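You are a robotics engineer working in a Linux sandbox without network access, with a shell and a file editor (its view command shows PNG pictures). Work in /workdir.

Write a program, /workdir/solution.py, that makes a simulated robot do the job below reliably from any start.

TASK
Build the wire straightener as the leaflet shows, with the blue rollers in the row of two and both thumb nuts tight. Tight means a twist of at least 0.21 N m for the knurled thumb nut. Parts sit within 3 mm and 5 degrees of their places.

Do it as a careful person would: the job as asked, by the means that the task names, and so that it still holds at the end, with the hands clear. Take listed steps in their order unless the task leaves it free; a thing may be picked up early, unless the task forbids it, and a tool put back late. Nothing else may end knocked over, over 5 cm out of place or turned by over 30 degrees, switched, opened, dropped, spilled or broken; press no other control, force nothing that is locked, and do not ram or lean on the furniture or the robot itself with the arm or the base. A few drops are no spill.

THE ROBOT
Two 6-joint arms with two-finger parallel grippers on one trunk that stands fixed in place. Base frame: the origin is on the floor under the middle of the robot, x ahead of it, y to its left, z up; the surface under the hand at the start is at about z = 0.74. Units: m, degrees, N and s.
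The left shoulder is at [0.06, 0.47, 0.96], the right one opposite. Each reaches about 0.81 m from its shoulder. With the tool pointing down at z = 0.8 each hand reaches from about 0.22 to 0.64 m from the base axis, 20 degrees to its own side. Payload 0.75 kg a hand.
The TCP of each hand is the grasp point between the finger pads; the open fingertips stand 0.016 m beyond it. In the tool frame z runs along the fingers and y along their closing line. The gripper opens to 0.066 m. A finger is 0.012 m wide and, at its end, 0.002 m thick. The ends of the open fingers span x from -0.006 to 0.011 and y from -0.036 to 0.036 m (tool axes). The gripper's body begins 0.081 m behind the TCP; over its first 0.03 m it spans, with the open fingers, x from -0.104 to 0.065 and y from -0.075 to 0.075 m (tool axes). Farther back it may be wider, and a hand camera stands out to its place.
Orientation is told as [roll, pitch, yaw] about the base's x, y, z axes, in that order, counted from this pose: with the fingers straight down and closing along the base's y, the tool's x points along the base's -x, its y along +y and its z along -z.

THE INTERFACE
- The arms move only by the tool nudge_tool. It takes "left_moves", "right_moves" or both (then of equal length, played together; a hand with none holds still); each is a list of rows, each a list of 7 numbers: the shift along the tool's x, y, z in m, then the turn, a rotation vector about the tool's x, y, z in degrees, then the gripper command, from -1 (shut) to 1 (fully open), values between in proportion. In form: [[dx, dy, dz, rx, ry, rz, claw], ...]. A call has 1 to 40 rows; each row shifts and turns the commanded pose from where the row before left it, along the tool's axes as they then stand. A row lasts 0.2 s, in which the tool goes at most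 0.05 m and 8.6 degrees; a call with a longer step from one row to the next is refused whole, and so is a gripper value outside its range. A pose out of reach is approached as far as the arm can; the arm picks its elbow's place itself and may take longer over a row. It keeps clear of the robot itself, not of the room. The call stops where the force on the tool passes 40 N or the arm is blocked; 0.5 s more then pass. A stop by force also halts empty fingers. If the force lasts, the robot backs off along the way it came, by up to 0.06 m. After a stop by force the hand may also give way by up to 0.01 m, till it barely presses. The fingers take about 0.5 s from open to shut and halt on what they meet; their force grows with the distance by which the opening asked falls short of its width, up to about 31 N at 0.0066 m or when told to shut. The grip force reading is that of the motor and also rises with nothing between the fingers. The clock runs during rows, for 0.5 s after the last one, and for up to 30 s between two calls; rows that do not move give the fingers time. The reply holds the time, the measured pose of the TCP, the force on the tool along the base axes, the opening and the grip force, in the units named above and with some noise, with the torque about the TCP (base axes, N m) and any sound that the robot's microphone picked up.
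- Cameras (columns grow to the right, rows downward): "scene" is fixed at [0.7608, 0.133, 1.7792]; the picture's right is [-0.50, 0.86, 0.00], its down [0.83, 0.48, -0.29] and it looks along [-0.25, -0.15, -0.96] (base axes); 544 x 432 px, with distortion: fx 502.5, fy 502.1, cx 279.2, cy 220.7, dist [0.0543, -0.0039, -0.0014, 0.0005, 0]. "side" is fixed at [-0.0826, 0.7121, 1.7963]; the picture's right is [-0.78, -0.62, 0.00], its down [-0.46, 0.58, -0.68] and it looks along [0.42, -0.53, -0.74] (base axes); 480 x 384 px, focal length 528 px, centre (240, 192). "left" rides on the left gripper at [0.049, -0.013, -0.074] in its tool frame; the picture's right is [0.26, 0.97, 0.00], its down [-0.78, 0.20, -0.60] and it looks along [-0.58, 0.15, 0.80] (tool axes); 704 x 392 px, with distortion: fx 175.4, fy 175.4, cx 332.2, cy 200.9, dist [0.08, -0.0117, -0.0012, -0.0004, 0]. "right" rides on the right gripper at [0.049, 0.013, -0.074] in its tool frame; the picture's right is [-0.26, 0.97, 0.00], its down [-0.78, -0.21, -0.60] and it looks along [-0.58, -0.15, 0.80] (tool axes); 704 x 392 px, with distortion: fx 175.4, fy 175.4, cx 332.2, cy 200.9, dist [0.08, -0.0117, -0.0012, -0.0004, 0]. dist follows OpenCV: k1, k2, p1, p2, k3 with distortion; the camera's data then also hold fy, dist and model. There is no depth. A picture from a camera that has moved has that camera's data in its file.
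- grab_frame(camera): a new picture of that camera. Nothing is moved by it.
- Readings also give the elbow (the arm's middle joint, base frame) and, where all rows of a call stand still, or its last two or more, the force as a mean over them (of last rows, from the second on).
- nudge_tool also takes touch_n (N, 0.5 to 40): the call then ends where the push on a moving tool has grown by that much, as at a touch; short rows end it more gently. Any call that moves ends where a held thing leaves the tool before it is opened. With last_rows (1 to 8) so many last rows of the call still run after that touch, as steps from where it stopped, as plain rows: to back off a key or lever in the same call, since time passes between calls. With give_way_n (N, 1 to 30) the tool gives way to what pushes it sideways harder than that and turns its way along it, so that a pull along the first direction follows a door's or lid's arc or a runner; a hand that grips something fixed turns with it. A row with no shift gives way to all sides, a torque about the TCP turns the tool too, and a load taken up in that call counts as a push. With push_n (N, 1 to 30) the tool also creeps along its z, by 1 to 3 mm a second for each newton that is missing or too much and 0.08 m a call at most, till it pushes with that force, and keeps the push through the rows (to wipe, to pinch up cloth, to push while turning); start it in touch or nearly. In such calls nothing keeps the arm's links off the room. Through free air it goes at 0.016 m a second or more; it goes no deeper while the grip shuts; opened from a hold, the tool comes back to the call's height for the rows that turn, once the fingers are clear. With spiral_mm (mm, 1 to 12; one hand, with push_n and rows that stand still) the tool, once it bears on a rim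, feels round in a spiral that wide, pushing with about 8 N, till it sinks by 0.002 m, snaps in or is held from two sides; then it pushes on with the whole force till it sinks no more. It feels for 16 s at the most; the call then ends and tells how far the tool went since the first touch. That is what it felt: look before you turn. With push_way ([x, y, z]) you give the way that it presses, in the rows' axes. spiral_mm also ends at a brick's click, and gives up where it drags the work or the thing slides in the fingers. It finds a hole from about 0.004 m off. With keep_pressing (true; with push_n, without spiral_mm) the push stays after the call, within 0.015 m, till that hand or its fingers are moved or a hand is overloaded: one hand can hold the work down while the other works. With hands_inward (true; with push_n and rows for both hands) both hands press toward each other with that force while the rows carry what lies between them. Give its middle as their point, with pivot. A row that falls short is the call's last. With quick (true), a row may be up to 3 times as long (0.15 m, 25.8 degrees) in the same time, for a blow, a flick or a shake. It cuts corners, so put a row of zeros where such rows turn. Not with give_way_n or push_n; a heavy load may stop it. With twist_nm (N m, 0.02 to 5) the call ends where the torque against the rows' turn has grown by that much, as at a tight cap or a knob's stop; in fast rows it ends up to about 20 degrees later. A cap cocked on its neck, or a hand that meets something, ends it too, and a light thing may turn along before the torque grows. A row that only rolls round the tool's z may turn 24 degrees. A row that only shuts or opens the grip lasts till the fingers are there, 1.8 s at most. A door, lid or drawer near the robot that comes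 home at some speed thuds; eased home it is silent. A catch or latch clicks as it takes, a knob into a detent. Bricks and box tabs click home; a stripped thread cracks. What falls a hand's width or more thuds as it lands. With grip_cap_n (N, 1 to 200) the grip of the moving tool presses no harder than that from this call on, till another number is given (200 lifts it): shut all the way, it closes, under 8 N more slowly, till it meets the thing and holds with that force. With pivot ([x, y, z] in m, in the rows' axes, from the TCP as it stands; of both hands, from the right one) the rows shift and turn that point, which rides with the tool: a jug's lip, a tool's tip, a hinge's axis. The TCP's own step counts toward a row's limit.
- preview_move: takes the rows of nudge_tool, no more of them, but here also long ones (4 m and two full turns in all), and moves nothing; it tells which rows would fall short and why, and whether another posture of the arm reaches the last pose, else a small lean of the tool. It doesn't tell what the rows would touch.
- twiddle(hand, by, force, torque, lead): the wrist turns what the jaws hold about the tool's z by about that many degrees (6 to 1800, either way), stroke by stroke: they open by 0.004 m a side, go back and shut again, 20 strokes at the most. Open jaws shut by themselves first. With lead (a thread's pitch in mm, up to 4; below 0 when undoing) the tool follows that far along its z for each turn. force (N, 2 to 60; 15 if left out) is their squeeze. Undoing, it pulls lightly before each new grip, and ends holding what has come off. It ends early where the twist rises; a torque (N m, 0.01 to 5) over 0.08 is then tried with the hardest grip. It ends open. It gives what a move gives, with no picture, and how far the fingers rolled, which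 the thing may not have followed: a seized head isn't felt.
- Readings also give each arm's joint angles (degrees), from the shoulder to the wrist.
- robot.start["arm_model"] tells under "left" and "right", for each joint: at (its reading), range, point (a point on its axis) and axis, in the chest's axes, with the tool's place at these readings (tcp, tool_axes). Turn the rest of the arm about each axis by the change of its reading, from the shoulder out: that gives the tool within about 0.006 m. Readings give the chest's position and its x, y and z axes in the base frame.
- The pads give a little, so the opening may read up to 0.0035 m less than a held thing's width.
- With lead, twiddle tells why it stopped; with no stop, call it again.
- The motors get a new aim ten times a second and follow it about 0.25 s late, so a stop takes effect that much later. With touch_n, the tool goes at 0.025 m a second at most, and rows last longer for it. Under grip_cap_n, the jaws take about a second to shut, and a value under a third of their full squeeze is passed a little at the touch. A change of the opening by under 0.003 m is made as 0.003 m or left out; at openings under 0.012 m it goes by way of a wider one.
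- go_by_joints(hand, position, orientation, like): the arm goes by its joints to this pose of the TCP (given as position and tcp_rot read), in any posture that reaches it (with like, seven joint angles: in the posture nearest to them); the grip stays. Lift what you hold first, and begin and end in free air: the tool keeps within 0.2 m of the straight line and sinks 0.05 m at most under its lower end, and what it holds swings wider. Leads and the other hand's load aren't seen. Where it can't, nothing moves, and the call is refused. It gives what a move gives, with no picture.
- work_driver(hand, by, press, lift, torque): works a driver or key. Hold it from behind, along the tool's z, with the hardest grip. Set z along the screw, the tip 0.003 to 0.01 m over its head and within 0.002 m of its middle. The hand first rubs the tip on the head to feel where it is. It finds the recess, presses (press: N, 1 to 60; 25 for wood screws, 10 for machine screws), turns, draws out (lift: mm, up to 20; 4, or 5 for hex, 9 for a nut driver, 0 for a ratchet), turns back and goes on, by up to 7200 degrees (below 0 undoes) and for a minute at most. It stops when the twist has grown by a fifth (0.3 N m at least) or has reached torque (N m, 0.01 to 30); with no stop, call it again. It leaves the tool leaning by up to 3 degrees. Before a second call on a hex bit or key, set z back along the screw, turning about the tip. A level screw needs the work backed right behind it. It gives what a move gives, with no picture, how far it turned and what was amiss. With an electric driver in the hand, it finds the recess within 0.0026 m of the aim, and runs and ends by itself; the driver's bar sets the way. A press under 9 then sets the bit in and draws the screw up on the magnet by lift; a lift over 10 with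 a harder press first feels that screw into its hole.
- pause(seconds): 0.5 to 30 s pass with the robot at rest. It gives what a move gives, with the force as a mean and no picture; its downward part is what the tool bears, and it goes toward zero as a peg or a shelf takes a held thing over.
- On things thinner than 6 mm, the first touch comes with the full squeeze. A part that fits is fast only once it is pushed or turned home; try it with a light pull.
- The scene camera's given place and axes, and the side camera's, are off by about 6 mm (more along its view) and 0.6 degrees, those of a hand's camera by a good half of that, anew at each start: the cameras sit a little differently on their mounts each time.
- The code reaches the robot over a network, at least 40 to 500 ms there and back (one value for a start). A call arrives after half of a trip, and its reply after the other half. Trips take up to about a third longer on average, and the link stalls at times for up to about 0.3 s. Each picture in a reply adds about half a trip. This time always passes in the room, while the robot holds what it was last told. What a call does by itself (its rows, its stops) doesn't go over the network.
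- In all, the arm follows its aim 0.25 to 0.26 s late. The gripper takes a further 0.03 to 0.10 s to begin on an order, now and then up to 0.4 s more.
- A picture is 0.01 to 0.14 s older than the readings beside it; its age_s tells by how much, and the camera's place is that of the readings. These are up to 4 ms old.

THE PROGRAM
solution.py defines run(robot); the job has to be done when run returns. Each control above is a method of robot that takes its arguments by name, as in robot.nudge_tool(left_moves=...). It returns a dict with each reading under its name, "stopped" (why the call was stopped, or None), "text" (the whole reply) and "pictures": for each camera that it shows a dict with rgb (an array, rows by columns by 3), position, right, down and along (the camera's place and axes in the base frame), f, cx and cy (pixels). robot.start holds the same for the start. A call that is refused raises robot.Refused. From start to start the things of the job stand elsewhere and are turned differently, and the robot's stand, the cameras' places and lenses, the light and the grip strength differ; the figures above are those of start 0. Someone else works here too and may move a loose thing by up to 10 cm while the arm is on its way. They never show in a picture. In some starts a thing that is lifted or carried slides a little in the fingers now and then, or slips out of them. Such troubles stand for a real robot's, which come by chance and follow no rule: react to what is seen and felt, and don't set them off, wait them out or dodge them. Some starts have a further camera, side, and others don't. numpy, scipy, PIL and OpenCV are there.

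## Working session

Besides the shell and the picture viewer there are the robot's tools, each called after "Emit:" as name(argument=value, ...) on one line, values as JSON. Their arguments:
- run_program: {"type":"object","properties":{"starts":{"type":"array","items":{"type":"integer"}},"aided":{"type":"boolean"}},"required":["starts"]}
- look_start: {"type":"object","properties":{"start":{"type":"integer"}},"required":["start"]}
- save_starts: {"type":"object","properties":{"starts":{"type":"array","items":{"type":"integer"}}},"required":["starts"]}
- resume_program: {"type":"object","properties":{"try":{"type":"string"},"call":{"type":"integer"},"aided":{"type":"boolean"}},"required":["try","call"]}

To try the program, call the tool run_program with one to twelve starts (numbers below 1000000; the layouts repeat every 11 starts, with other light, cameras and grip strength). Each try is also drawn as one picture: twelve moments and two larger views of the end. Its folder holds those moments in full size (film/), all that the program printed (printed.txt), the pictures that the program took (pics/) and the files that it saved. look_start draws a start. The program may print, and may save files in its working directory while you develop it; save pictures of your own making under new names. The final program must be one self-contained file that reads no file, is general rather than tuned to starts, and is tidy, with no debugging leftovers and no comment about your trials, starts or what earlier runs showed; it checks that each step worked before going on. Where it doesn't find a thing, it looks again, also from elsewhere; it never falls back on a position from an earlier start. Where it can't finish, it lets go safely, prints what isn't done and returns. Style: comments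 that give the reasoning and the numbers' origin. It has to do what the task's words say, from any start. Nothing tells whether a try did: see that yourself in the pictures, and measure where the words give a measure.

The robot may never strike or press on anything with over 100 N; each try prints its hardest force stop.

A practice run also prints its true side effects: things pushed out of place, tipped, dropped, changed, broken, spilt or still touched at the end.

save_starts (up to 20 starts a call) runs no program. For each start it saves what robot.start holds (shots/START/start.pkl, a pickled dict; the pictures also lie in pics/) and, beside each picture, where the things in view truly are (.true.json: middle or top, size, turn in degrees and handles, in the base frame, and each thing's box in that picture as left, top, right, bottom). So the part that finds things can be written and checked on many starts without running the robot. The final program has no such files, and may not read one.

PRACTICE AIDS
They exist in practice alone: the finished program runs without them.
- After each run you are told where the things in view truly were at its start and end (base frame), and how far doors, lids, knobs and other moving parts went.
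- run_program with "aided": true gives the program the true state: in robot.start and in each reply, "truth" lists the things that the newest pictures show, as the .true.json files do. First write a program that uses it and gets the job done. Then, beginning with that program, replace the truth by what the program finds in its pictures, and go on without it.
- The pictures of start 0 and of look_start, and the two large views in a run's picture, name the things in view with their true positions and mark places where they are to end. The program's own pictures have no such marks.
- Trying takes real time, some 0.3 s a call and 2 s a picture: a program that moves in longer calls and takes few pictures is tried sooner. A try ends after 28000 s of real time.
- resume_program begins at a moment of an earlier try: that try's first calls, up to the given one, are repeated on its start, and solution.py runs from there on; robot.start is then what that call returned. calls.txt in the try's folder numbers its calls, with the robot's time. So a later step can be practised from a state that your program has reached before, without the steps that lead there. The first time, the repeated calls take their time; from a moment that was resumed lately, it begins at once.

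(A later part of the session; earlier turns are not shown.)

View /workdir/v/u10.png

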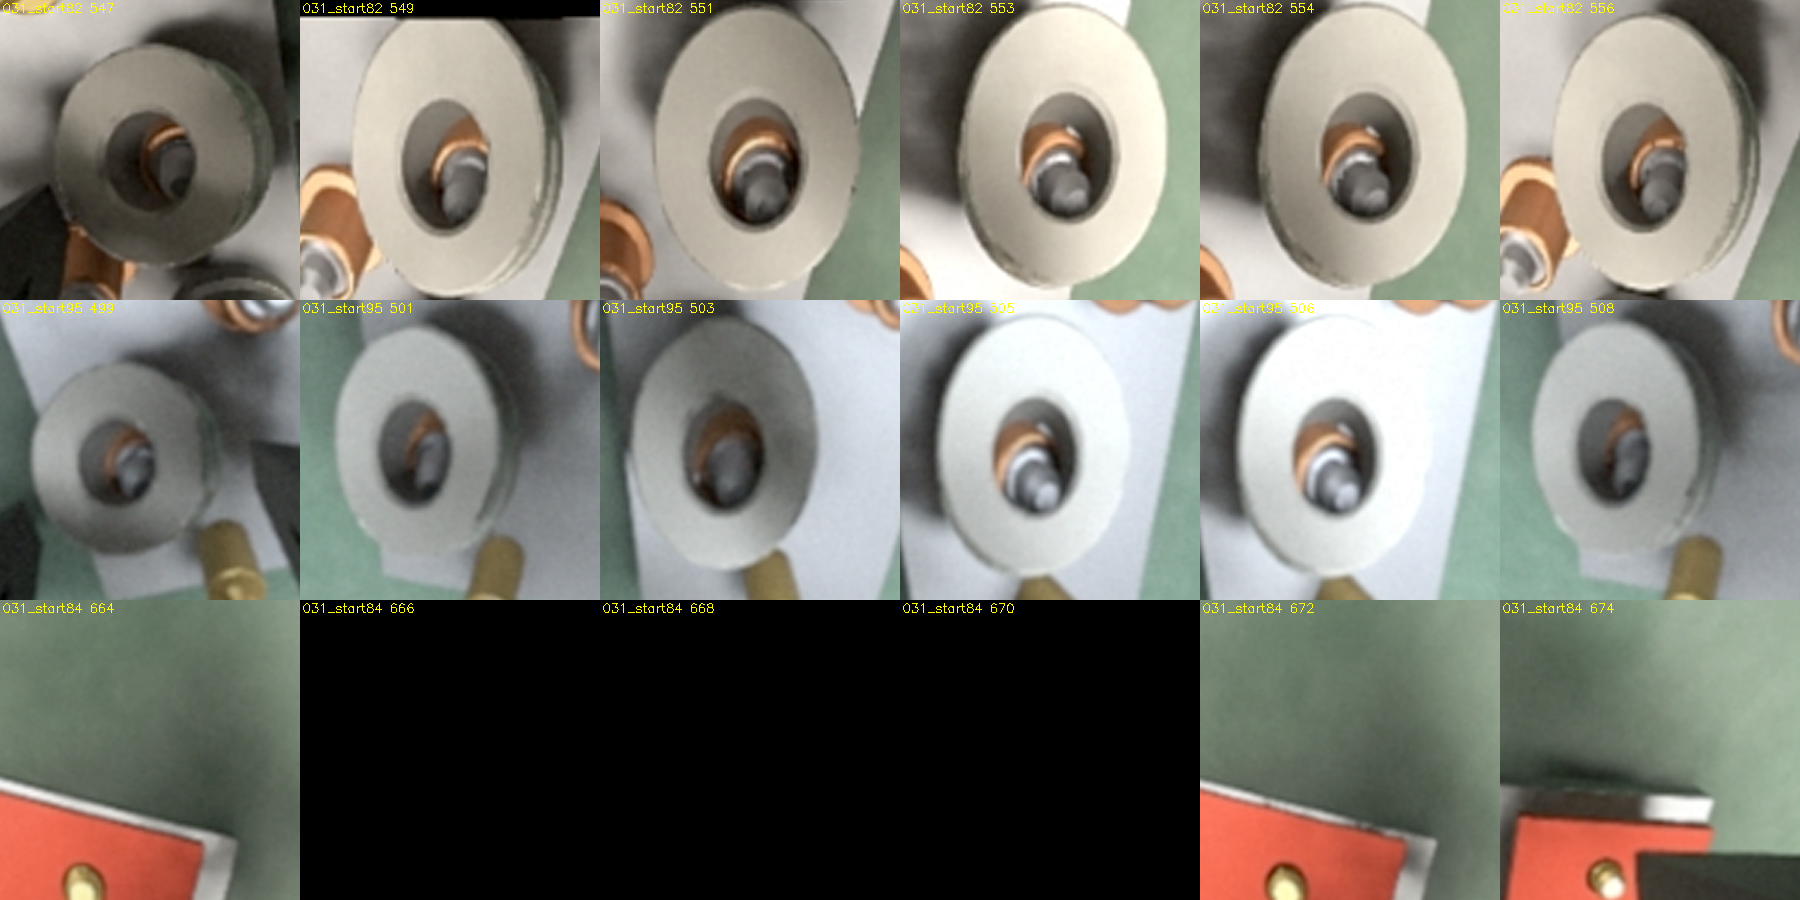

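```bash
cd /workdir; ls runs/031_start84 | grep -v pkl; ls runs/031_start84/film; grep -n 'part nut' runs/031_start84/notes.txt | tail -30 | cut -c1-140; echo; grep -v ' sight \| part \|towing\|== cp' runs/031_start94/notes.txt | cut -c1-150 | grep -v '^ *File\|^    [a-z~^]' | grep -n 'CHAOS\|MISS' | head -30
```

```text
calls.txt
film
film.png
notes.txt
pics
printed.txt
solution.py
00_0s.png
01_32s.png
02_81s.png
03_154s.png
04_208s.png
05_328s.png
06_454s.png
07_692s.png
08_810s.png
09_927s.png
10_1147s.png
11_1334s.png
436:732 t1190 part nut False [644.7 577.3 753.9] 82 0.00
437:732 t1190 part nut False [549.3 537.2 753.9] 85 0.00
444:757 t1223 part nut False [ 290.1 -174.7  765.2] 180 0.56
445:757 t1223 part nut False [450.1 -73.  810.6] 180 0.73
446:757 t1223 part nut False [506.7 -26.7 753.9] 86 0.50
447:757 t1223 part nut False [ 596.  -563.6  753.2] 130 0.26
448:757 t1223 part nut False [ 563.5 -539.6  753.8] 88 0.00
449:757 t1223 part nut False [ 446.8 -500.6  753.8] 78 0.00
450:757 t1223 part nut False [ 691.4 -199.5  753.1] 138 -0.27
457:782 t1260 part nut False [731.6 505.2 753.6] 149 -0.27
458:782 t1260 part nut False [700.1 478.2 753.8] 88 0.00
459:782 t1260 part nut False [693.1 536.  754.4] 95 0.00
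460:782 t1260 part nut False [424.1 521.4 752.6] 50 -0.27
461:782 t1260 part nut False [436.5 534.8 754.9] 55 -0.27
462:782 t1260 part nut False [557.8 536.2 754.9] 119 -0.27
463:782 t1260 part nut False [676.7 521.7 751.9] 51 -0.27
468:807 t1293 part nut False [449.6 -72.5 810.6] 180 0.98
469:807 t1293 part nut False [707.4 -83.8 751.3] 49 0.00
470:807 t1293 part nut False [ 596.3 -563.6  754.6] 129 0.51
471:807 t1293 part nut False [ 716.2 -170.1  750.8] 46 0.00
472:807 t1293 part nut False [ 706.9 -157.7  754.9] 51 -0.04
473:807 t1293 part nut False [ 270.9 -164.9  772.1] 92 -0.02
474:807 t1293 part nut False [ 719.1 -289.9  751. ] 47 0.00
481:832 t1328 part nut False [677.6 526.9 753.8] 79 0.30
482:832 t1328 part nut False [652.9 530.8 754.4] 95 0.00
483:832 t1328 part nut False [651.9 537.5 747.3] 0.03 0.00
484:832 t1328 part nut False [706.4 -35.7 750.5] 34 0.00
485:832 t1328 part nut False [699.3  80.5 756.9] 50 -0.15
486:832 t1328 part nut False [511.4 537.8 747.3] 0.08 0.00
487:832 t1328 part nut False [424.4 515.1 754.7] 131 -0.27

20:   CHAOS 190 axle of 24 5 [544.1  97.  841.1]
21:190 t349 MISS the axle slipped out of the fingers [544.1  97.  841.1]
103:394 t700 MISS the bush has slid in the fingers [367.6 -57.7 772. ]
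200:   CHAOS 715 plate of 8 5 [ 344.7 -110.6  816.5]
201:715 t1240 MISS the top plate slipped out of the fingers [ 344.7 -110.6  816.5]
213:777 t1313 MISS the blue roller is out of reach [376.3 -98.9 766. ]
219:804 t1349 MISS the blue roller is out of reach [376.  -99.2 766.5]
225:831 t1385 MISS the blue roller is out of reach [376.2 -99.2 766.4]
231:858 t1421 MISS the blue roller is out of reach [376.3 -99.1 766.6]
237:885 t1457 MISS the blue roller is out of reach [376.2 -99.2 766.2]
243:912 t1493 MISS the blue roller is out of reach [376.2 -99.1 766.2]
249:939 t1528 MISS the blue roller is out of reach [376.3 -99.3 766.6]
```

```bash
cd /workdir; for s in 80 91; do echo "== $s"; grep 'CHAOS\|MISS\|!!\|STOPPED' runs/031_start$s/notes.txt | cut -c1-120; grep -c stroke runs/031_start$s/notes.txt; done; cat dev/src/f_room.py
```

```text
== 80
   CHAOS 161 axle of 4 3 [ 323.9 -150.3  791.4]
161 t333 MISS the axle slipped out of the fingers [ 323.9 -150.3  791.4]
210 t420 MISS the axle is out of reach [596.9  69.3 746.6]
232 t460 MISS the axle is out of reach [596.3  70.1 746.5]
256 t503 MISS the axle is out of reach [595.4  70.7 746.2]
280 t548 MISS the axle is out of reach [595.6  70.3 746.1]
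302 t585 MISS the axle is out of reach [596.2  69.9 746.8]
   CHAOS 445 bush of 3 2 [ 324.1 -151.8  806.6]
445 t870 MISS the bush slipped out of the fingers [ 324.1 -151.8  806.6]
854 t1728 MISS the bush is out of reach [628.9 104.1 749.7]
   CHAOS 1078 plate hook 2.2 0 [ 370.5 -114.4  805.5]
1078 t2141 MISS the top plate slipped out of the fingers [ 370.5 -114.4  805.5]
29
== 91
206 t361 MISS the axle is out of reach [598.8  68.  745. ]
416 t723 MISS the bush is out of reach [650.5 148.  749.7]
   CHAOS 478 white of 3 2 [ 431.1 -111.1  803.1]
478 t825 MISS the white roller slipped out of the fingers [ 431.1 -111.1  803.1]
   CHAOS 547 blue of 6 5 [394.1 -94.5 800.3]
547 t924 MISS the blue roller slipped out of the fingers [394.1 -94.5 800.3]
   CHAOS 646 plate hook -3.4 0 [ 371.1 -109.8  806.3]
646 t1078 MISS the top plate slipped out of the fingers [ 371.1 -109.8  806.3]
   CHAOS 701 nut of 6 5 [462.4 -88.  809.8]
701 t1155 MISS the thumb nut slipped out of the fingers [462.4 -88.  809.8]
180
# ============================================================================ room for the hand

PAD = np.array([0.003, 0, 0.012])       # the middle of the pads' ends, in the tool frame
PLATFORM = Thing('platform', [-0.015, 0, 0.833])
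NEAREST_X = 0.235                       # nearer than this the robot keeps a low hand off its platform


def body_points():
    """The underside and flanks of the gripper's rail, camera and camera mount."""
    blocks = [(-.03, .03, .08, -.081), (.03, .065, .03, -.081), (-.104, -.03, .028, -.081),
              (-.03, .035, .085, -.11), (-.115, .065, .03, -.125), (-.05, .05, .045, -.19)]
    return np.concatenate([lattice(np.linspace(x0, x1, 2 + int((x1 - x0) / 0.014)),
                                   np.linspace(-y, y, 2 + int(y / 0.007)), [z]).reshape(-1, 3) for x0, x1, y, z in blocks])


BODY = body_points()


@lru_cache(None)
def hand_points(gap_mm):
    """Points on the hand, and the margin that each is to keep: none at the tips, 6 mm at the body."""
    points = [BODY]
    for side in (-1, 1):
        corners = finger(gap_mm / 1000, side)
        for a, b, count in zip(corners, corners[1:], (6, 5, 4, 3)):
            rings = a + (b - a) * np.arange(count)[:, None, None] / count
            points += [(rings[:, :2] * (1 - t) + rings[:, 2:] * t).reshape(-1, 3) for t in np.linspace(0, 1, 4)]
    points = np.concatenate(points)
    return points, np.clip((0.01 - points[:, 2]) * 0.066, 0, 0.006)


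def clearances(poses, gap, things, held=None):
    """The hand's least distance from the table and from each thing, over all the tool poses."""
    points, margins = hand_points(round(gap * 1000))
    if held:
        skin = held.world(held.shape.skin[::3])
        points, margins = np.r_[points, skin], np.r_[margins, np.zeros(len(skin))]
    X = np.concatenate([points @ R.T + p for p, R in poses])
    margins = np.tile(margins, len(poses))
    least = [(X[:, 2] - margins).min() - TABLE]
    for thing in things:
        low, high = thing.bounds
        near = ((X > low - 0.02) & (X < high + 0.02)).all(1)
        least.append((thing.distance(X[near]) - margins[near]).min(initial=0.02) if near.any() else 0.02)
    return np.array(least)


def reach_cost(side, p, R, rise=0.07):
    """The cost of the arm's posture at that pose and `rise` above it; inf where it can't be had."""
    if p[0] < NEAREST_X or R[2, 2] > -0.4:
        return np.inf
    q = joints_for(side, p, R)
    room = min(leeway(q), leeway(joints_for(side, p + rise * EZ, R)))
    return np.inf if room < 2 else max(0, 1 - room / 22) ** 2 + 0.1 * q[3] ** 2 + 0.05 * q[5] ** 2


Stance = namedtuple('Stance', 'cost spin p R', defaults=(np.inf, None, None, None))
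ANY_SPIN = rad(np.arange(0, 360, 15))


def stance(side, hold, part, gap, things, spins=None, higher=0.0035):
    """The best tool pose from which `hold` has the part where it is, coming straight down.

    `spins` are the turns about the part's axis that make no difference. Rather than put the fingertips
    into what the part lies on, the hand may stay up to `higher` above that pose.
    """
    options, tips = [], np.concatenate([finger(gap, s)[0] for s in (-1, 1)])
    for spin in spins if spins is not None else [0] if part.kind == 'plate' else ANY_SPIN:
        R = part.R @ rz(spin) @ hold.R.T
        p = part.p - R @ hold.p
        if R[2, 2] < -0.4 and abs(R[2, 1]) < 0.55:
            floor = TABLE if part.kind == 'plate' else max(part.foot, TABLE)
            lift = max(0, floor + 0.001 - (tips @ R[2] + p[2]).min()) if higher else 0
            cost = reach_cost(side, p, R, min(0.07, 0.85 - p[2])) + (lift / 0.004) ** 2 + 6 * R[2, 1] ** 2
            if lift <= higher and cost < np.inf:
                options.append(Stance(cost, spin, p + lift * EZ, R))
    best = Stance()
    things = [thing for thing in things if norm(thing.p - part.p) < thing.shape.radius + 0.25]
    for option in sorted(options):
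        if option.cost > best.cost:
            break
        room = clearances([(option.p + z * EZ, option.R) for z in (0, 0.012, 0.03)], gap, things)
        cost = option.cost + 2 * (np.maximum(1 - room / 0.007, 0) ** 2).sum() if room.min() > 0 else np.inf
        if cost < best.cost:
            best = option._replace(cost=cost)
    return best


# ============================================================================ ways to hold a part

# The diameter where the pads go, how far above the part's middle that is, and its length.
GRIP = {'axle': (0.012, 0.0065, 0.045), 'bush': (0.016, 0.003, 0.02), 'white': (0.036, -0.001, 0.016),
        'blue': (0.036, -0.001, 0.016), 'nut': (0.028, -0.001, 0.015), 'plate': (0.052, 0.0015, None),
        'post': (0.015, 0.012, None)}
# A part let go at up to this tilt falls back on its foot: about half the angle at which it topples.
RIGHTS_ITSELF = {'axle': 2, 'bush': 26, 'white': 40, 'blue': 40, 'nut': 20, 'plate': 2}


def across(kind, slant, along=0.0, spin=0.0, skew=0.0):
    """The part between the pads, its axis `slant` degrees off the fingers; above 0 the camera is low.

    With a `skew` it is not square to the pads, and turns as they close.
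    """
    R = ry(rad(slant)) @ rx(rad(skew)) @ TOOL_DOWN
    height = GRIP[kind][1] + 0.002 * (kind == 'axle' and abs(slant) > 100)      # keep off the collar
    height -= 0.0015 * (kind == 'plate' and skew != 0)                          # the higher finger has to catch it too
    # A nut has to lie near the axis of the wrist that turns it.
    p = PAD * [0.4 if kind == 'nut' else 1, 1, 1] - R[:, 2] * height + R[:, 0] * along
    return Thing(kind, p, R @ rz(spin))


@lru_cache(None)
def holds(kind, skewed):
    """The ways to take a part. The skewed ones let the hand lean out farther, toward a far one."""
    if kind == 'plate':
        return [across(kind, slant, along, spin, skew) for slant in (0, 12, 24, -12) for along in (0, 0.015, -0.015, 0.03, -0.03)
                for spin in (0, np.pi) for skew in ((5, -5, 10, -10) if skewed else (0,))]
    slants = (0, 12, 24, 36, 48, 63, 75, 90, 105, 115, 125, 135, 145, -20, -36, -47, -60, -75, -90, -105, -115, -125, -135, -145)
    if skewed:
        return ([across(kind, slant, skew=skew) for slant in slants if abs(slant) > 40 for skew in (20, -20, 40, -40)]
                + [Thing(kind, PAD, rx(rad(a))) for a in (65, 115, -65, -115)])
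    return [across(kind, slant) for slant in slants] + [Thing(kind, PAD, rx(rad(a))) for a in (90, -90)]


def by_its_ends(hold):
    return abs(hold.R[1, 2]) > 0.7


def width_of(hold):
    return GRIP[hold.kind][2 if by_its_ends(hold) else 0]


def skew_of(hold):
    return abs(90 * by_its_ends(hold) - deg(np.arcsin(min(abs(hold.R[1, 2]), 1))))


def opening_for(hold):
    """5 mm of room on each side, and more for a part that lies askew."""
    return width_of(hold) + 0.01 + 0.0004 * skew_of(hold) * (hold.kind != 'plate')


def slant_of(hold):
    return deg(np.arctan2(-hold.R[0, 2], -hold.R[2, 2]))


def head_up(hold):
    """A roller has no foot: count that face as its top which is turned to the wrist."""
    return hold.flipped() if hold.kind in SYMMETRIC and hold.R[2, 2] > 0 else hold


def tilt_left(hold):
    """By how many degrees the held part stays off upright when the hand leans as far as the table lets it."""
    limits = (-47, 63) if hold.kind == 'axle' else (-36, 52)        # the axle is held higher up
    return 90 if by_its_ends(hold) else slant_of(hold) - np.clip(slant_of(hold), *limits)


def stands_up(hold, slack=0):
    return abs(tilt_left(hold)) <= RIGHTS_ITSELF[hold.kind] + slack


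def detour_cost(hold):
    """The cost of putting the part down, standing or else lying, to take it anew."""
    if stands_up(hold):
        return 6 + 2 * (tilt_left(hold) / RIGHTS_ITSELF[hold.kind]) ** 2
    if abs(slant_of(hold)) > 55 or by_its_ends(hold):
        return 14 + 2 * by_its_ends(hold) + abs(abs(slant_of(hold)) - 90) / 45
    return np.inf


def squeezed(hold):
    """The hold once the pads have centred the part and turned it to fit between them."""
    axis = hold.R[:, 1 if hold.kind == 'plate' else 2]
    fitting = axis * [0, 1, 0] if hold.kind == 'plate' or by_its_ends(hold) else axis * [1, 0, 1]
    return head_up(hold.at(hold.p * [1, 0, 1], turn_onto(axis, unit(fitting)) @ hold.R))


# ============================================================================ towing the base

# Pulled by a post, the base follows like a trailer. Its friction alone would give a wheelbase of
# 0.14 m; the grip on the post stiffens that to about 0.19 m.
WHEELBASE = 0.19


def towed(back, ways):
    """The direction from the pulled post to the other one, at each point of each way."""
    rear, backs = ways[:, 0] + WHEELBASE * back, []
    for point in ways.transpose(1, 0, 2):
        backs.append(unit(rear - point))
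        rear = point + WHEELBASE * backs[-1]
    return np.stack(backs, 1)


def awkwardness(middle, axis):
    """Three measures of a base's place: all 0 where the right hand reaches its posts upright, the
    left one its holes at a slight lean, and it is off the robot's platform; above 1 that is in doubt."""
    def farthest(side, half):
        return np.maximum(*[norm((middle + s * half * axis - SHOULDER[side])[..., :2], axis=-1) for s in (-1, 1)])

    return np.maximum([(farthest('right', 0.094) - 0.54) / 0.038, (farthest('left', 0.056) - 0.62) / 0.08,
                       (0.29 - middle[..., 0] + 0.094 * abs(axis[..., 0])) / 0.035], 0)
```

```bash
cd /workdir; grep -v ' sight \| part \|towing\|== cp' runs/031_start91/notes.txt | cut -c1-150 | awk '$1>=690' | head -150
```

```text
   CHAOS 478 white of 3 2 [ 431.1 -111.1  803.1]
   CHAOS 547 blue of 6 5 [394.1 -94.5 800.3]
   CHAOS 646 plate hook -3.4 0 [ 371.1 -109.8  806.3]
691 t1135 again nut [ 482.4 -425.3  766.1] [-0.4  0.6  0.8] 0.16 0.89 0.65
697 t1143 gripped 27 26 [-1.2  0.6 -0. ]
699 t1151 hold 0.81 [0.2 0.  0.6] [-0.1  1.3  0. ]
699 t1151 hover [2.  0.1 2.4] 1.45
   CHAOS 701 nut of 6 5 [462.4 -88.  809.8]
701 t1155 MISS the thumb nut slipped out of the fingers [462.4 -88.  809.8]
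708 t1164 seated nut [0.1 0.1 9.4] 0.07 0.86 0.69
724 t1179 seated nut [0.1 0.3 8.7] 0.68 0.87 0.70
732 t1193 stroke {'twist_nm': 0.12} False 281 [-2.1 -0.7 -0. ] [ 1.2 -1.3 -1.7] 27 0.01 25
742 t1210 stroke {'twist_nm': 0.12} False 282 [-0.5  0.6 -0.5] [ 2.1  0.2 -0.8] 26 0.05 26
752 t1227 stroke {'twist_nm': 0.12} False 281 [ 0.3  0.1 -1.3] [ 2.1  0.9 -1.5] 27 0.00 26
759 t1240 stroke {'twist_nm': 0.12} False 281 [-0.4 -0.4 -0.7] [ 2.6  2.7 -0.4] 27 0.04 26
768 t1256 stroke {'twist_nm': 0.12} False 281 [-0.2 -0.5  0.7] [ 2.4  1.8 -1.4] 26 0.03 26
775 t1270 stroke {'twist_nm': 0.12} False 281 [-0.1 -0.1 -0.2] [ 2.4  2.6 -0.3] 26 0.01 26
783 t1284 stroke {'twist_nm': 0.12} False 282 [ 0.4 -0.3 -0. ] [ 1.2  1.4 -0.6] 26 0.03 26
792 t1300 stroke {'twist_nm': 0.12} False 281 [-1.   0.3  0.5] [ 3.2  1.7 -2.5] 27 0.04 26
798 t1312 stroke {'twist_nm': 0.12} False 282 [-0.2 -0.7  0.1] [ 2.4  2.5 -0.8] 26 0.00 26
804 t1324 stroke {'twist_nm': 0.12} False 282 [-0.7  0.1 -0.7] [ 3.3  1.9 -0.7] 26 0.01 26
814 t1340 stroke {'twist_nm': 0.23} False 32 [ 0.2 -0.6  0. ] [ 0.2  0.4 -0.6] 27 0.01 26
820 t1349 stroke {'twist_nm': 0.23} False 32 [ 0.4 -0.2 -0.7] [ 0.2 -0.6 -0.7] 26 0.01 26
826 t1358 stroke {'twist_nm': 0.23} False 32 [-1.  -0.5 -0.2] [ 0.3 -0.7 -0.1] 26 0.00 26
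832 t1368 stroke {'twist_nm': 0.23} False 32 [-0.9  0.3 -0.7] [ 0.1 -1.4 -0.1] 27 0.01 26
838 t1377 stroke {'twist_nm': 0.23} False 32 [ 0.  -0.4 -0.7] [ 0.1 -0.1 -0.4] 26 0.05 26
844 t1386 stroke {'twist_nm': 0.23} False 32 [-0.2  0.3  0.3] [ 0.  -0.8 -2.6] 27 0.03 26
850 t1396 stroke {'twist_nm': 0.23} False 32 [-0.1  0.3 -0.6] [ 0.1 -0.5 -0.4] 26 0.01 26
860 t1410 stroke {'twist_nm': 0.23} False 32 [-0.   0.5 -0.8] [-0.4 -0.6 -0.1] 27 0.01 26
866 t1419 stroke {} False 37 [0.2 0.3 0.3] [-0.2 -0.7 -0.3] 26 -0.02 26
872 t1427 stroke {} False 36 [ 0.3  0.4 -0.4] [-0.7 -0.9  0.1] 27 0.08 26
878 t1436 stroke {} False 37 [ 0.5  0.8 -0.2] [ 0.1 -0.4  0.1] 26 0.06 25
885 t1446 stroke {} False 36 [ 1.4  0.4 -0.3] [-0.6  0.1 -0. ] 27 0.01 26
889 t1450 seated nut [-0.1  0.2  2.4] 0.50 0.89 0.74
891 t1454 seated nut [0.  0.8 1. ] 1.14 0.87 0.75
900 t1470 stroke {'twist_nm': 0.12} False 281 [-0.1 -0.4 -0.1] [2.5 1.9 0.2] 27 0.02 26
906 t1482 stroke {'twist_nm': 0.12} False 282 [-0.7 -0.6  0.1] [2.8 3.4 0.2] 26 0.07 26
912 t1494 stroke {'twist_nm': 0.12} False 281 [ 1.1 -0.6  0. ] [ 0.8  1.4 -0.5] 26 0.00 25
918 t1506 stroke {'twist_nm': 0.12} False 281 [ 0.2 -0.5 -0.6] [ 1.6  1.8 -0.2] 26 0.03 26
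924 t1518 stroke {'twist_nm': 0.12} False 281 [ 0.1 -0.   0.7] [ 1.5  1.6 -0.7] 27 0.01 26
933 t1534 stroke {'twist_nm': 0.12} False 282 [-0.3  0.3  0.4] [ 2.3  1.  -0.8] 27 0.01 26
941 t1548 stroke {'twist_nm': 0.12} False 281 [-0.6 -0.5 -0.1] [2.6 2.7 0. ] 26 0.02 26
949 t1564 stroke {'twist_nm': 0.12} False 282 [0.3 0.4 0.2] [ 1.4  0.5 -0.6] 26 0.04 25
957 t1578 stroke {'twist_nm': 0.12} False 282 [ 0.4 -0.5 -1. ] [ 1.2  1.5 -0.2] 26 0.03 26
964 t1592 stroke {'twist_nm': 0.12} False 281 [-0.5  0.4  0. ] [ 2.2  1.5 -0.3] 27 0.04 26
970 t1604 stroke {'twist_nm': 0.23} False 32 [-0.4  0.1  0.6] [ 0.6 -0.6 -0.2] 26 0.04 26
976 t1613 stroke {'twist_nm': 0.23} False 32 [-0.9  0.3  0.6] [ 0.5 -0.7 -0.7] 27 0.05 26
982 t1623 stroke {'twist_nm': 0.23} False 32 [-0.1  0.2 -0.9] [ 0.  -0.8  0.4] 26 0.00 26
990 t1635 stroke {'twist_nm': 0.23} False 32 [-0.4  0.3  0.7] [ 0.  -0.9 -0.1] 26 0.10 26
996 t1644 stroke {'twist_nm': 0.23} False 32 [-0.3  0.3  0.3] [ 0.2 -0.9  0.3] 27 0.04 26
1006 t1658 stroke {'twist_nm': 0.23} False 32 [0.8 0.5 0.4] [-0.3 -0.7 -0.1] 26 0.01 26
1012 t1668 stroke {'twist_nm': 0.23} False 32 [ 0.5  0.3 -0.5] [ 0.2 -0.3 -0. ] 27 0.04 26
1018 t1677 stroke {'twist_nm': 0.23} False 31 [ 0.  -0.3 -0.6] [-0.1 -0.3 -0. ] 26 0.04 26
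1024 t1686 stroke {} False 36 [-0.6 -0.4  0.1] [ 0.3 -0.4 -0. ] 27 0.02 26
1030 t1694 stroke {} False 37 [ 0.5 -0.3 -0. ] [0.1 0.1 0.1] 26 0.05 26
1036 t1703 stroke {} False 36 [ 0.  -0.2 -0.2] [-0.3 -0.5 -0. ] 27 0.05 27
1042 t1712 stroke {} False 37 [ 0.3  0.7 -0.2] [ 0.3 -0.6 -0. ] 26 0.07 26
1046 t1716 seated nut [ 0.7 -0.   1.1] 0.59 0.91 0.80
1048 t1720 seated nut [0.1 0.4 2.4] 0.76 0.86 0.70
1057 t1735 stroke {'twist_nm': 0.12} False 281 [-0.7  0.1 -0.3] [ 2.3  1.7 -0.3] 26 0.02 26
1064 t1748 stroke {'twist_nm': 0.12} False 281 [ 0.1  0.2 -1.1] [ 2.4  1.  -0.7] 26 0.02 26
1070 t1761 stroke {'twist_nm': 0.12} False 281 [ 0.3 -0.5 -1.7] [ 1.7  2.4 -0.5] 27 0.03 26
1078 t1775 stroke {'twist_nm': 0.12} False 281 [ 1.8 -0.4 -0.4] [ 0.1  0.2 -0.1] 27 0.02 26
1086 t1790 stroke {'twist_nm': 0.12} False 282 [ 0.3 -0.7 -0.2] [ 1.8  1.5 -1.2] 26 0.00 26
1092 t1802 stroke {'twist_nm': 0.12} False 281 [ 0.5 -0.  -1. ] [ 1.4  0.4 -0.4] 26 0.03 26
1099 t1816 stroke {'twist_nm': 0.12} False 281 [ 0.2 -0.8  0.5] [ 1.8  2.2 -0.1] 26 0.02 26
1107 t1830 stroke {'twist_nm': 0.12} False 281 [-0.6 -0.3  0.5] [ 2.5  1.8 -0.8] 27 -0.03 26
1113 t1842 stroke {'twist_nm': 0.12} False 281 [-0.4 -0.3 -1.1] [2.3 2.2 0.1] 26 -0.01 27
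1120 t1856 stroke {'twist_nm': 0.12} False 281 [-0.5  0.2 -0.3] [2.7 1.4 0.1] 26 0.03 26
1127 t1868 stroke {'twist_nm': 0.23} False 31 [ 0.4  0.  -0.2] [ 0.  -0.5  0.1] 27 0.07 26
1133 t1877 stroke {'twist_nm': 0.23} False 32 [-0.8  0.2 -0.9] [ 0.5 -0.9 -0.1] 26 0.01 26
1140 t1888 stroke {'twist_nm': 0.23} False 32 [1.1 0.1 0.5] [ 0.   0.1 -0.1] 26 0.07 26
1146 t1897 stroke {'twist_nm': 0.23} False 32 [-0.3 -0.1 -0.1] [-0.1 -0.4 -0.4] 27 0.02 26
1152 t1907 stroke {'twist_nm': 0.23} False 32 [0.5 0.5 0.5] [-0.1 -0.7 -1.1] 26 0.00 26
1159 t1918 stroke {'twist_nm': 0.23} False 31 [ 0.3  0.3 -0.8] [-0.9 -1.  -0.4] 27 0.03 26
1166 t1928 stroke {'twist_nm': 0.23} False 31 [-0.8  0.4  0.2] [ 0.6 -0.6 -0.1] 26 0.06 26
1172 t1938 stroke {'twist_nm': 0.23} False 32 [ 0.3 -0.1 -0. ] [ 0.3 -0.  -0. ] 27 0.01 26
1179 t1947 stroke {} False 36 [-0.2  0.7  0.7] [ 0.  -1.3  0.1] 26 0.02 26
1187 t1958 stroke {} False 36 [0.2 0.5 0.3] [ 0.3 -0.3  0.1] 27 0.04 26
1193 t1967 stroke {} False 36 [0.6 0.3 0.1] [-0.1 -0.4  0.2] 26 0.04 26
1199 t1976 stroke {} False 36 [ 0.3 -0.  -0.2] [-0.5 -0.3  0.4] 27 0.04 26
1203 t1980 seated nut [ 0.1 -0.7  1.7] 1.30 0.87 0.74
1205 t1984 seated nut [0.1 0.1 1.6] 0.90 0.85 0.75
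1215 t2002 stroke {'twist_nm': 0.12} False 282 [-0.8 -0.7  0.7] [ 2.3  2.7 -2.2] 27 0.07 26
1221 t2014 stroke {'twist_nm': 0.12} False 281 [-0.2 -0.4  0.6] [ 1.7  1.6 -0.9] 26 0.00 25
1227 t2026 stroke {'twist_nm': 0.12} False 281 [ 0.3 -0.2 -1. ] [ 1.1  1.4 -0.1] 26 0.02 26
1235 t2041 stroke {'twist_nm': 0.12} False 281 [-0.8 -0.2 -0.1] [ 2.6  1.6 -2. ] 26 0.03 26
1245 t2058 stroke {'twist_nm': 0.12} False 281 [ 1.2 -1.2 -0.9] [ 0.7  1.6 -0.8] 27 0.00 26
1252 t2071 stroke {'twist_nm': 0.12} False 282 [-0.1 -0.8 -0.1] [ 2.2  2.7 -0.3] 27 0.07 25
1258 t2084 stroke {'twist_nm': 0.12} False 281 [ 0.1 -0.4 -1.1] [ 2.3  1.9 -0.6] 26 0.02 25
1265 t2097 stroke {'twist_nm': 0.12} False 282 [ 0.2 -1.   0.5] [ 1.6  2.4 -1. ] 26 0.01 26
1274 t2113 stroke {'twist_nm': 0.12} False 281 [-0.  -0.3  0.3] [ 2.5  1.4 -1.7] 26 0.03 26
1281 t2126 stroke {'twist_nm': 0.12} False 281 [-0.1 -0.8  0.6] [ 1.3  2.3 -0.1] 27 0.01 26
1291 t2142 stroke {'twist_nm': 0.23} False 32 [-0.6  0.1 -1.4] [-0.2 -1.   0. ] 26 0.02 26
1298 t2153 stroke {'twist_nm': 0.23} False 32 [-1.  -0.   0.9] [ 0.3 -0.7 -0.1] 27 0.03 26
1304 t2162 stroke {'twist_nm': 0.23} False 32 [-0.5  0.   0.3] [-0.1 -0.8  0.4] 26 0.07 26
1310 t2171 stroke {'twist_nm': 0.23} False 32 [-0.3 -0.1 -0.5] [ 0.1 -0.5  0. ] 26 0.07 26
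1316 t2181 stroke {'twist_nm': 0.23} False 32 [-0.6 -0.1  0.6] [-0.1 -1.3 -0. ] 27 0.05 26
1322 t2190 stroke {'twist_nm': 0.23} False 32 [-0.7  0.2  0.4] [ 0.2 -0.6  0. ] 26 0.05 26
1328 t2199 stroke {'twist_nm': 0.23} False 32 [-0.4  0.1  0.8] [-0.2 -0.9 -0.6] 27 0.02 26
1336 t2211 stroke {'twist_nm': 0.23} False 31 [0.2 0.4 0.3] [ 0.2 -0.1  0.2] 26 0.03 26
1342 t2219 stroke {} False 36 [ 0.7  0.6 -0.2] [ 0.2 -0.3  0.2] 27 0.03 26
1348 t2228 stroke {} False 36 [ 0.7  1.  -0.2] [-0.1 -0.4 -0. ] 26 0.08 26
1354 t2236 stroke {} False 36 [0.5 0.1 0.6] [ 0.3 -0.2 -1.2] 27 0.01 26
1361 t2246 stroke {} False 36 [ 0.7  0.6 -1.2] [-0.7 -0.5 -0. ] 26 0.01 26
1365 t2251 seated nut [ 1.1 -0.   1. ] 0.50 0.87 0.77
1367 t2254 seated nut [0.5 0.5 2.3] 0.66 0.84 0.75
1374 t2268 stroke {'twist_nm': 0.12} False 281 [0.  0.1 1.3] [ 1.6  0.7 -0.9] 26 0.04 26
1384 t2285 stroke {'twist_nm': 0.12} False 281 [-0.8 -0.1  2.1] [ 2.5  2.5 -3.1] 26 0.03 26
1390 t2298 stroke {'twist_nm': 0.12} False 282 [ 0.2 -0.3  0.1] [ 1.6  1.5 -2.5] 27 0.01 26
1397 t2311 stroke {'twist_nm': 0.12} False 281 [ 0.5 -0.3  0.8] [ 1.6  1.  -1.1] 27 0.02 26
1404 t2324 stroke {'twist_nm': 0.12} False 282 [ 0.   0.2 -0.3] [ 1.4  0.6 -0.9] 26 -0.02 26
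1410 t2336 stroke {'twist_nm': 0.12} False 282 [-0.8 -0.2 -1.3] [ 2.4  1.5 -0.7] 26 0.01 26
1417 t2350 stroke {'twist_nm': 0.12} False 282 [-1.4  0.2 -0.3] [ 3.3  2.  -3. ] 27 0.03 26
1425 t2364 stroke {'twist_nm': 0.12} False 281 [-0.5 -0.4 -0.6] [ 2.3  2.1 -0.4] 27 0.02 26
1431 t2376 stroke {'twist_nm': 0.12} False 282 [ 0.7 -0.4 -0. ] [ 1.4  1.1 -0.1] 26 0.03 26
1437 t2388 stroke {'twist_nm': 0.12} False 282 [-1.1  0.  -0.2] [ 2.1  2.  -0.5] 26 0.02 26
1443 t2399 stroke {'twist_nm': 0.23} False 32 [-0.4 -0.3 -1.1] [ 0.1 -0.  -0.1] 27 0.04 26
1453 t2413 stroke {'twist_nm': 0.23} False 32 [-1.   0.6  0.7] [ 0.3 -1.2 -0.4] 26 0.03 26
1460 t2423 stroke {'twist_nm': 0.23} False 32 [0.8 0.4 0.6] [-0.3 -0.4 -0.5] 27 0.03 26
1466 t2432 stroke {'twist_nm': 0.23} False 31 [ 0.4  0.5 -0.3] [-0.2 -0.6 -0. ] 26 0.02 26
1472 t2441 stroke {'twist_nm': 0.23} False 31 [-0.1  0.4 -0.1] [ 0.8 -0.5 -0.1] 26 0.01 26
1479 t2452 stroke {'twist_nm': 0.23} False 31 [ 0.1 -0.3  0.7] [ 0.5 -0.3  0.2] 26 0.01 26
1485 t2461 stroke {'twist_nm': 0.23} False 32 [-0.2 -0.1  0.6] [ 0.1 -0.6 -0.4] 26 0.02 26
1493 t2473 stroke {'twist_nm': 0.23} False 32 [-0.4  0.3  0.7] [ 0.1 -1.1 -0.4] 27 0.01 26
1499 t2482 stroke {} False 36 [-0.5 -0.1  0.1] [ 0.2 -1.1 -0.4] 26 0.03 26
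1505 t2490 stroke {} False 37 [0.2 0.6 0.1] [ 0.3 -1.5 -0.1] 27 0.01 26
1511 t2499 stroke {} False 36 [-0.1 -0.2  0.2] [ 0.6 -0.5  0.5] 26 0.05 26
1517 t2508 stroke {} False 37 [ 0.3 -0.3  0.6] [ 0.3 -0.5 -0.5] 27 0.01 26
1521 t2512 seated nut [ 0.7 -0.3  0.7] 0.70 0.91 0.78
1523 t2516 seated nut [0.3 0.6 0.9] 0.57 0.86 0.71
1530 t2529 stroke {'twist_nm': 0.12} False 282 [ 0.7 -0.7  1.3] [0.8 2.2 0.1] 26 0.07 26
1536 t2541 stroke {'twist_nm': 0.12} False 281 [-0.5 -0.5  0.3] [ 2.   2.6 -0.5] 26 -0.01 26
1546 t2558 stroke {'twist_nm': 0.12} False 282 [-0.3 -0.4  0.5] [ 2.4  2.6 -1.3] 26 0.03 26
1553 t2572 stroke {'twist_nm': 0.12} False 281 [-0.  -0.2 -1.7] [2.  2.4 0. ] 27 0.03 26
1559 t2584 stroke {'twist_nm': 0.12} False 281 [0.4 0.3 0.6] [ 1.6  1.5 -1.1] 27 0.06 26
1565 t2597 stroke {'twist_nm': 0.12} False 282 [ 0.5 -0.5  0.5] [ 1.7  2.6 -0.2] 26 0.05 26
1571 t2609 stroke {'twist_nm': 0.12} False 282 [ 0.2  0.1 -1. ] [ 1.4  1.3 -0.2] 26 0.05 26
1577 t2621 stroke {'twist_nm': 0.12} False 282 [ 1.1 -0.1  0.4] [ 1.   1.6 -0.4] 27 -0.02 26
1583 t2633 stroke {'twist_nm': 0.12} False 282 [1.5 0.1 0.6] [ 0.4  0.7 -1.3] 27 0.01 26
1590 t2647 stroke {'twist_nm': 0.12} False 281 [-0.6 -0.4  0.4] [ 2.6  3.1 -1.2] 26 0.06 26
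1596 t2658 stroke {'twist_nm': 0.23} False 32 [0.4 0.5 0.5] [ 0.1 -0.9 -0.2] 26 0.02 27
1604 t2670 stroke {'twist_nm': 0.23} False 32 [-0.2  0.5  0.5] [-0.1 -1.2 -1.2] 27 0.04 26
1610 t2679 stroke {'twist_nm': 0.23} False 32 [0.2 0.7 0.1] [ 0.1 -0.9 -0.2] 26 0.03 26
1616 t2688 stroke {'twist_nm': 0.23} False 32 [-0.3 -0.1 -0.3] [ 0.4 -0.4 -0.5] 27 0.01 26
1622 t2697 stroke {'twist_nm': 0.23} False 32 [ 0.  -0.   0.3] [ 0.4 -0.4 -1.1] 26 0.02 27
1628 t2707 stroke {'twist_nm': 0.23} False 32 [ 0.2 -0.1 -0.6] [ 0.1 -0.4  0.2] 27 0.00 26
1634 t2716 stroke {'twist_nm': 0.23} False 32 [ 1.3  0.6 -0.9] [ 0.1 -0.3  0.1] 26 0.03 26
1641 t2727 stroke {'twist_nm': 0.23} False 32 [-0.3  0.6  0.8] [ 0.2 -1.2 -0.2] 26 0.06 26
1647 t2736 stroke {} False 37 [ 0.3 -0.5  0.6] [-0.   0.   0.2] 26 0.03 26
```

```bash
cd /workdir; for s in 91 80; do echo == $s; grep -v ' sight \| part \|towing\|== cp' runs/031_start$s/notes.txt | cut -c1-170 | awk '$1>=140 && $1<=470' | grep 'plan\|MISS\|tow\|aside\|base'; done
```

```text
== 91
140 t248 plan axle [650.8 321.4 762.1] 0.65 True 0.51 left 36 True
156 t276 plan axle [590.  389.2 762. ] 0.32 True 0.52 left 36 True
173 t306 plan axle [428.6 386.  762. ] 0.47 True 0.52 left -36 True
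200 t352 plan axle [596.1  67.3 748.5] 93 False 19.40 left -115 False
206 t361 plan axle [598.8  68.  745. ] 99 True inf None None None
206 t361 MISS the axle is out of reach [598.8  68.  745. ]
220 t376 plan axle [598.8  68.  745. ] 99 False inf None None None
226 t386 plan axle [597.6  69.1 748.5] 93 True 19.21 left 115 False
228 t390 plan axle [596.7  69.4 750.1] 100 True 19.78 left 135 False
237 t407 aside axle [344.5 219.3 748. ] 98 0.81 True
240 t411 plan axle [344.5 219.3 748. ] 99 True 2.58 left -47 True
265 t458 plan bush [633.1 189.  767.7] 0.52 True 1.05 left 36 True
293 t502 plan bush [413.5 120.3 751.4] 73 False 1.25 left 36 True
299 t511 plan bush [412.9 120.  749.5] 101 True 2.90 left -47 True
301 t516 plan bush [633.   99.8 749.6] 0.26 True 3.30 left 36 True
327 t559 plan bush [411.4 119.8 749.6] 107 True 9.79 left 75 False
338 t585 aside bush [339.1 218.3 749.6] 21 0.78 True
341 t590 plan bush [339.1 218.3 749.6] 0.00 True 0.93 left -36 True
372 t647 plan bush [655.1 385.6 749.5] 99 False 16.82 left 105 False
378 t658 plan bush [654.7 386.3 749.4] 99 True 16.88 left 105 False
390 t681 aside bush [341.2 222.  749.4] 101 2.39 True
393 t685 plan bush [341.2 222.  749.4] 100 True 2.42 left 63 True
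416 t723 plan bush [650.5 148.  749.7] 0.46 True inf None None None
416 t723 MISS the bush is out of reach [650.5 148.  749.7]
430 t738 plan bush [650.5 148.  749.7] 0.46 False inf None None None
436 t747 plan bush [648.6 148.6 752.3] 0.24 True 2.93 left -36 True
467 t802 plan white [ 535.8 -378.8  766.2] 1.21 True 1.04 right -0.00 True
== 80
153 t312 plan axle [587.8 392.5 762. ] 0.14 True 0.53 left 36 True
161 t333 MISS the axle slipped out of the fingers [ 323.9 -150.3  791.4]
183 t366 plan axle [426.  388.8 762. ] 0.49 True 0.53 left -36 True
202 t403 plan axle [595.7  72.7 745.3] 98 False inf None None None
208 t415 plan axle [594.5  72.5 747.9] 98 True 20 left 125 False
210 t420 plan axle [596.9  69.3 746.6] 99 True inf None None None
210 t420 MISS the axle is out of reach [596.9  69.3 746.6]
224 t439 plan axle [596.9  69.3 746.6] 99 False inf None None None
230 t455 plan axle [593.8  72.9 747.9] 98 True 20 left 125 False
232 t460 plan axle [596.3  70.1 746.5] 99 True inf None None None
232 t460 MISS the axle is out of reach [596.3  70.1 746.5]
246 t479 plan axle [596.3  70.1 746.5] 99 False inf None None None
252 t489 plan axle [594.6  72.6 747.9] 98 True 20 left 125 False
254 t494 plan axle [596.3  69.9 746.8] 99 True 21 left -125 False
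256 t503 plan axle [595.4  70.7 746.2] 98 True inf None None None
256 t503 MISS the axle is out of reach [595.4  70.7 746.2]
270 t524 plan axle [595.4  70.7 746.2] 98 False inf None None None
276 t534 plan axle [594.8  72.5 747.9] 98 True 20 left 125 False
278 t539 plan axle [596.7  69.6 746.9] 99 True 21 left -125 False
280 t548 plan axle [595.6  70.3 746.1] 98 True inf None None None
280 t548 MISS the axle is out of reach [595.6  70.3 746.1]
294 t569 plan axle [595.6  70.3 746.1] 98 False inf None None None
300 t580 plan axle [594.1  72.9 747.9] 99 True 20 left 125 False
302 t585 plan axle [596.2  69.9 746.8] 100 True inf None None None
302 t585 MISS the axle is out of reach [596.2  69.9 746.8]
316 t603 plan axle [596.2  69.9 746.8] 100 False inf None None None
322 t614 plan axle [593.3  73.2 748.1] 99 True 20 left 125 False
324 t619 plan axle [596.7  69.9 747. ] 100 True 21 left -125 False
334 t644 aside axle [339.9 223.2 748. ] 101 -1.48 True
337 t650 plan axle [339.9 223.2 748. ] 99 True 2.61 left -47 True
359 t693 plan bush [630.2 194.1 767.6] 0.22 True 1.09 left 36 True
383 t738 plan bush [410.5 123.6 749.6] 98 False 2.70 left -47 True
389 t748 plan bush [410.5 123.3 749.4] 99 True 2.96 left -47 True
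413 t797 plan bush [652.  388.9 749.9] 104 False 17.11 left 115 False
419 t812 plan bush [651.3 389.8 749.4] 100 True 16.82 left 105 False
431 t838 aside bush [342.1 219.9 749.4] 101 1.35 True
434 t843 plan bush [342.1 219.9 749.4] 100 True 3.47 left -47 True
445 t870 MISS the bush slipped out of the fingers [ 324.1 -151.8  806.6]
```

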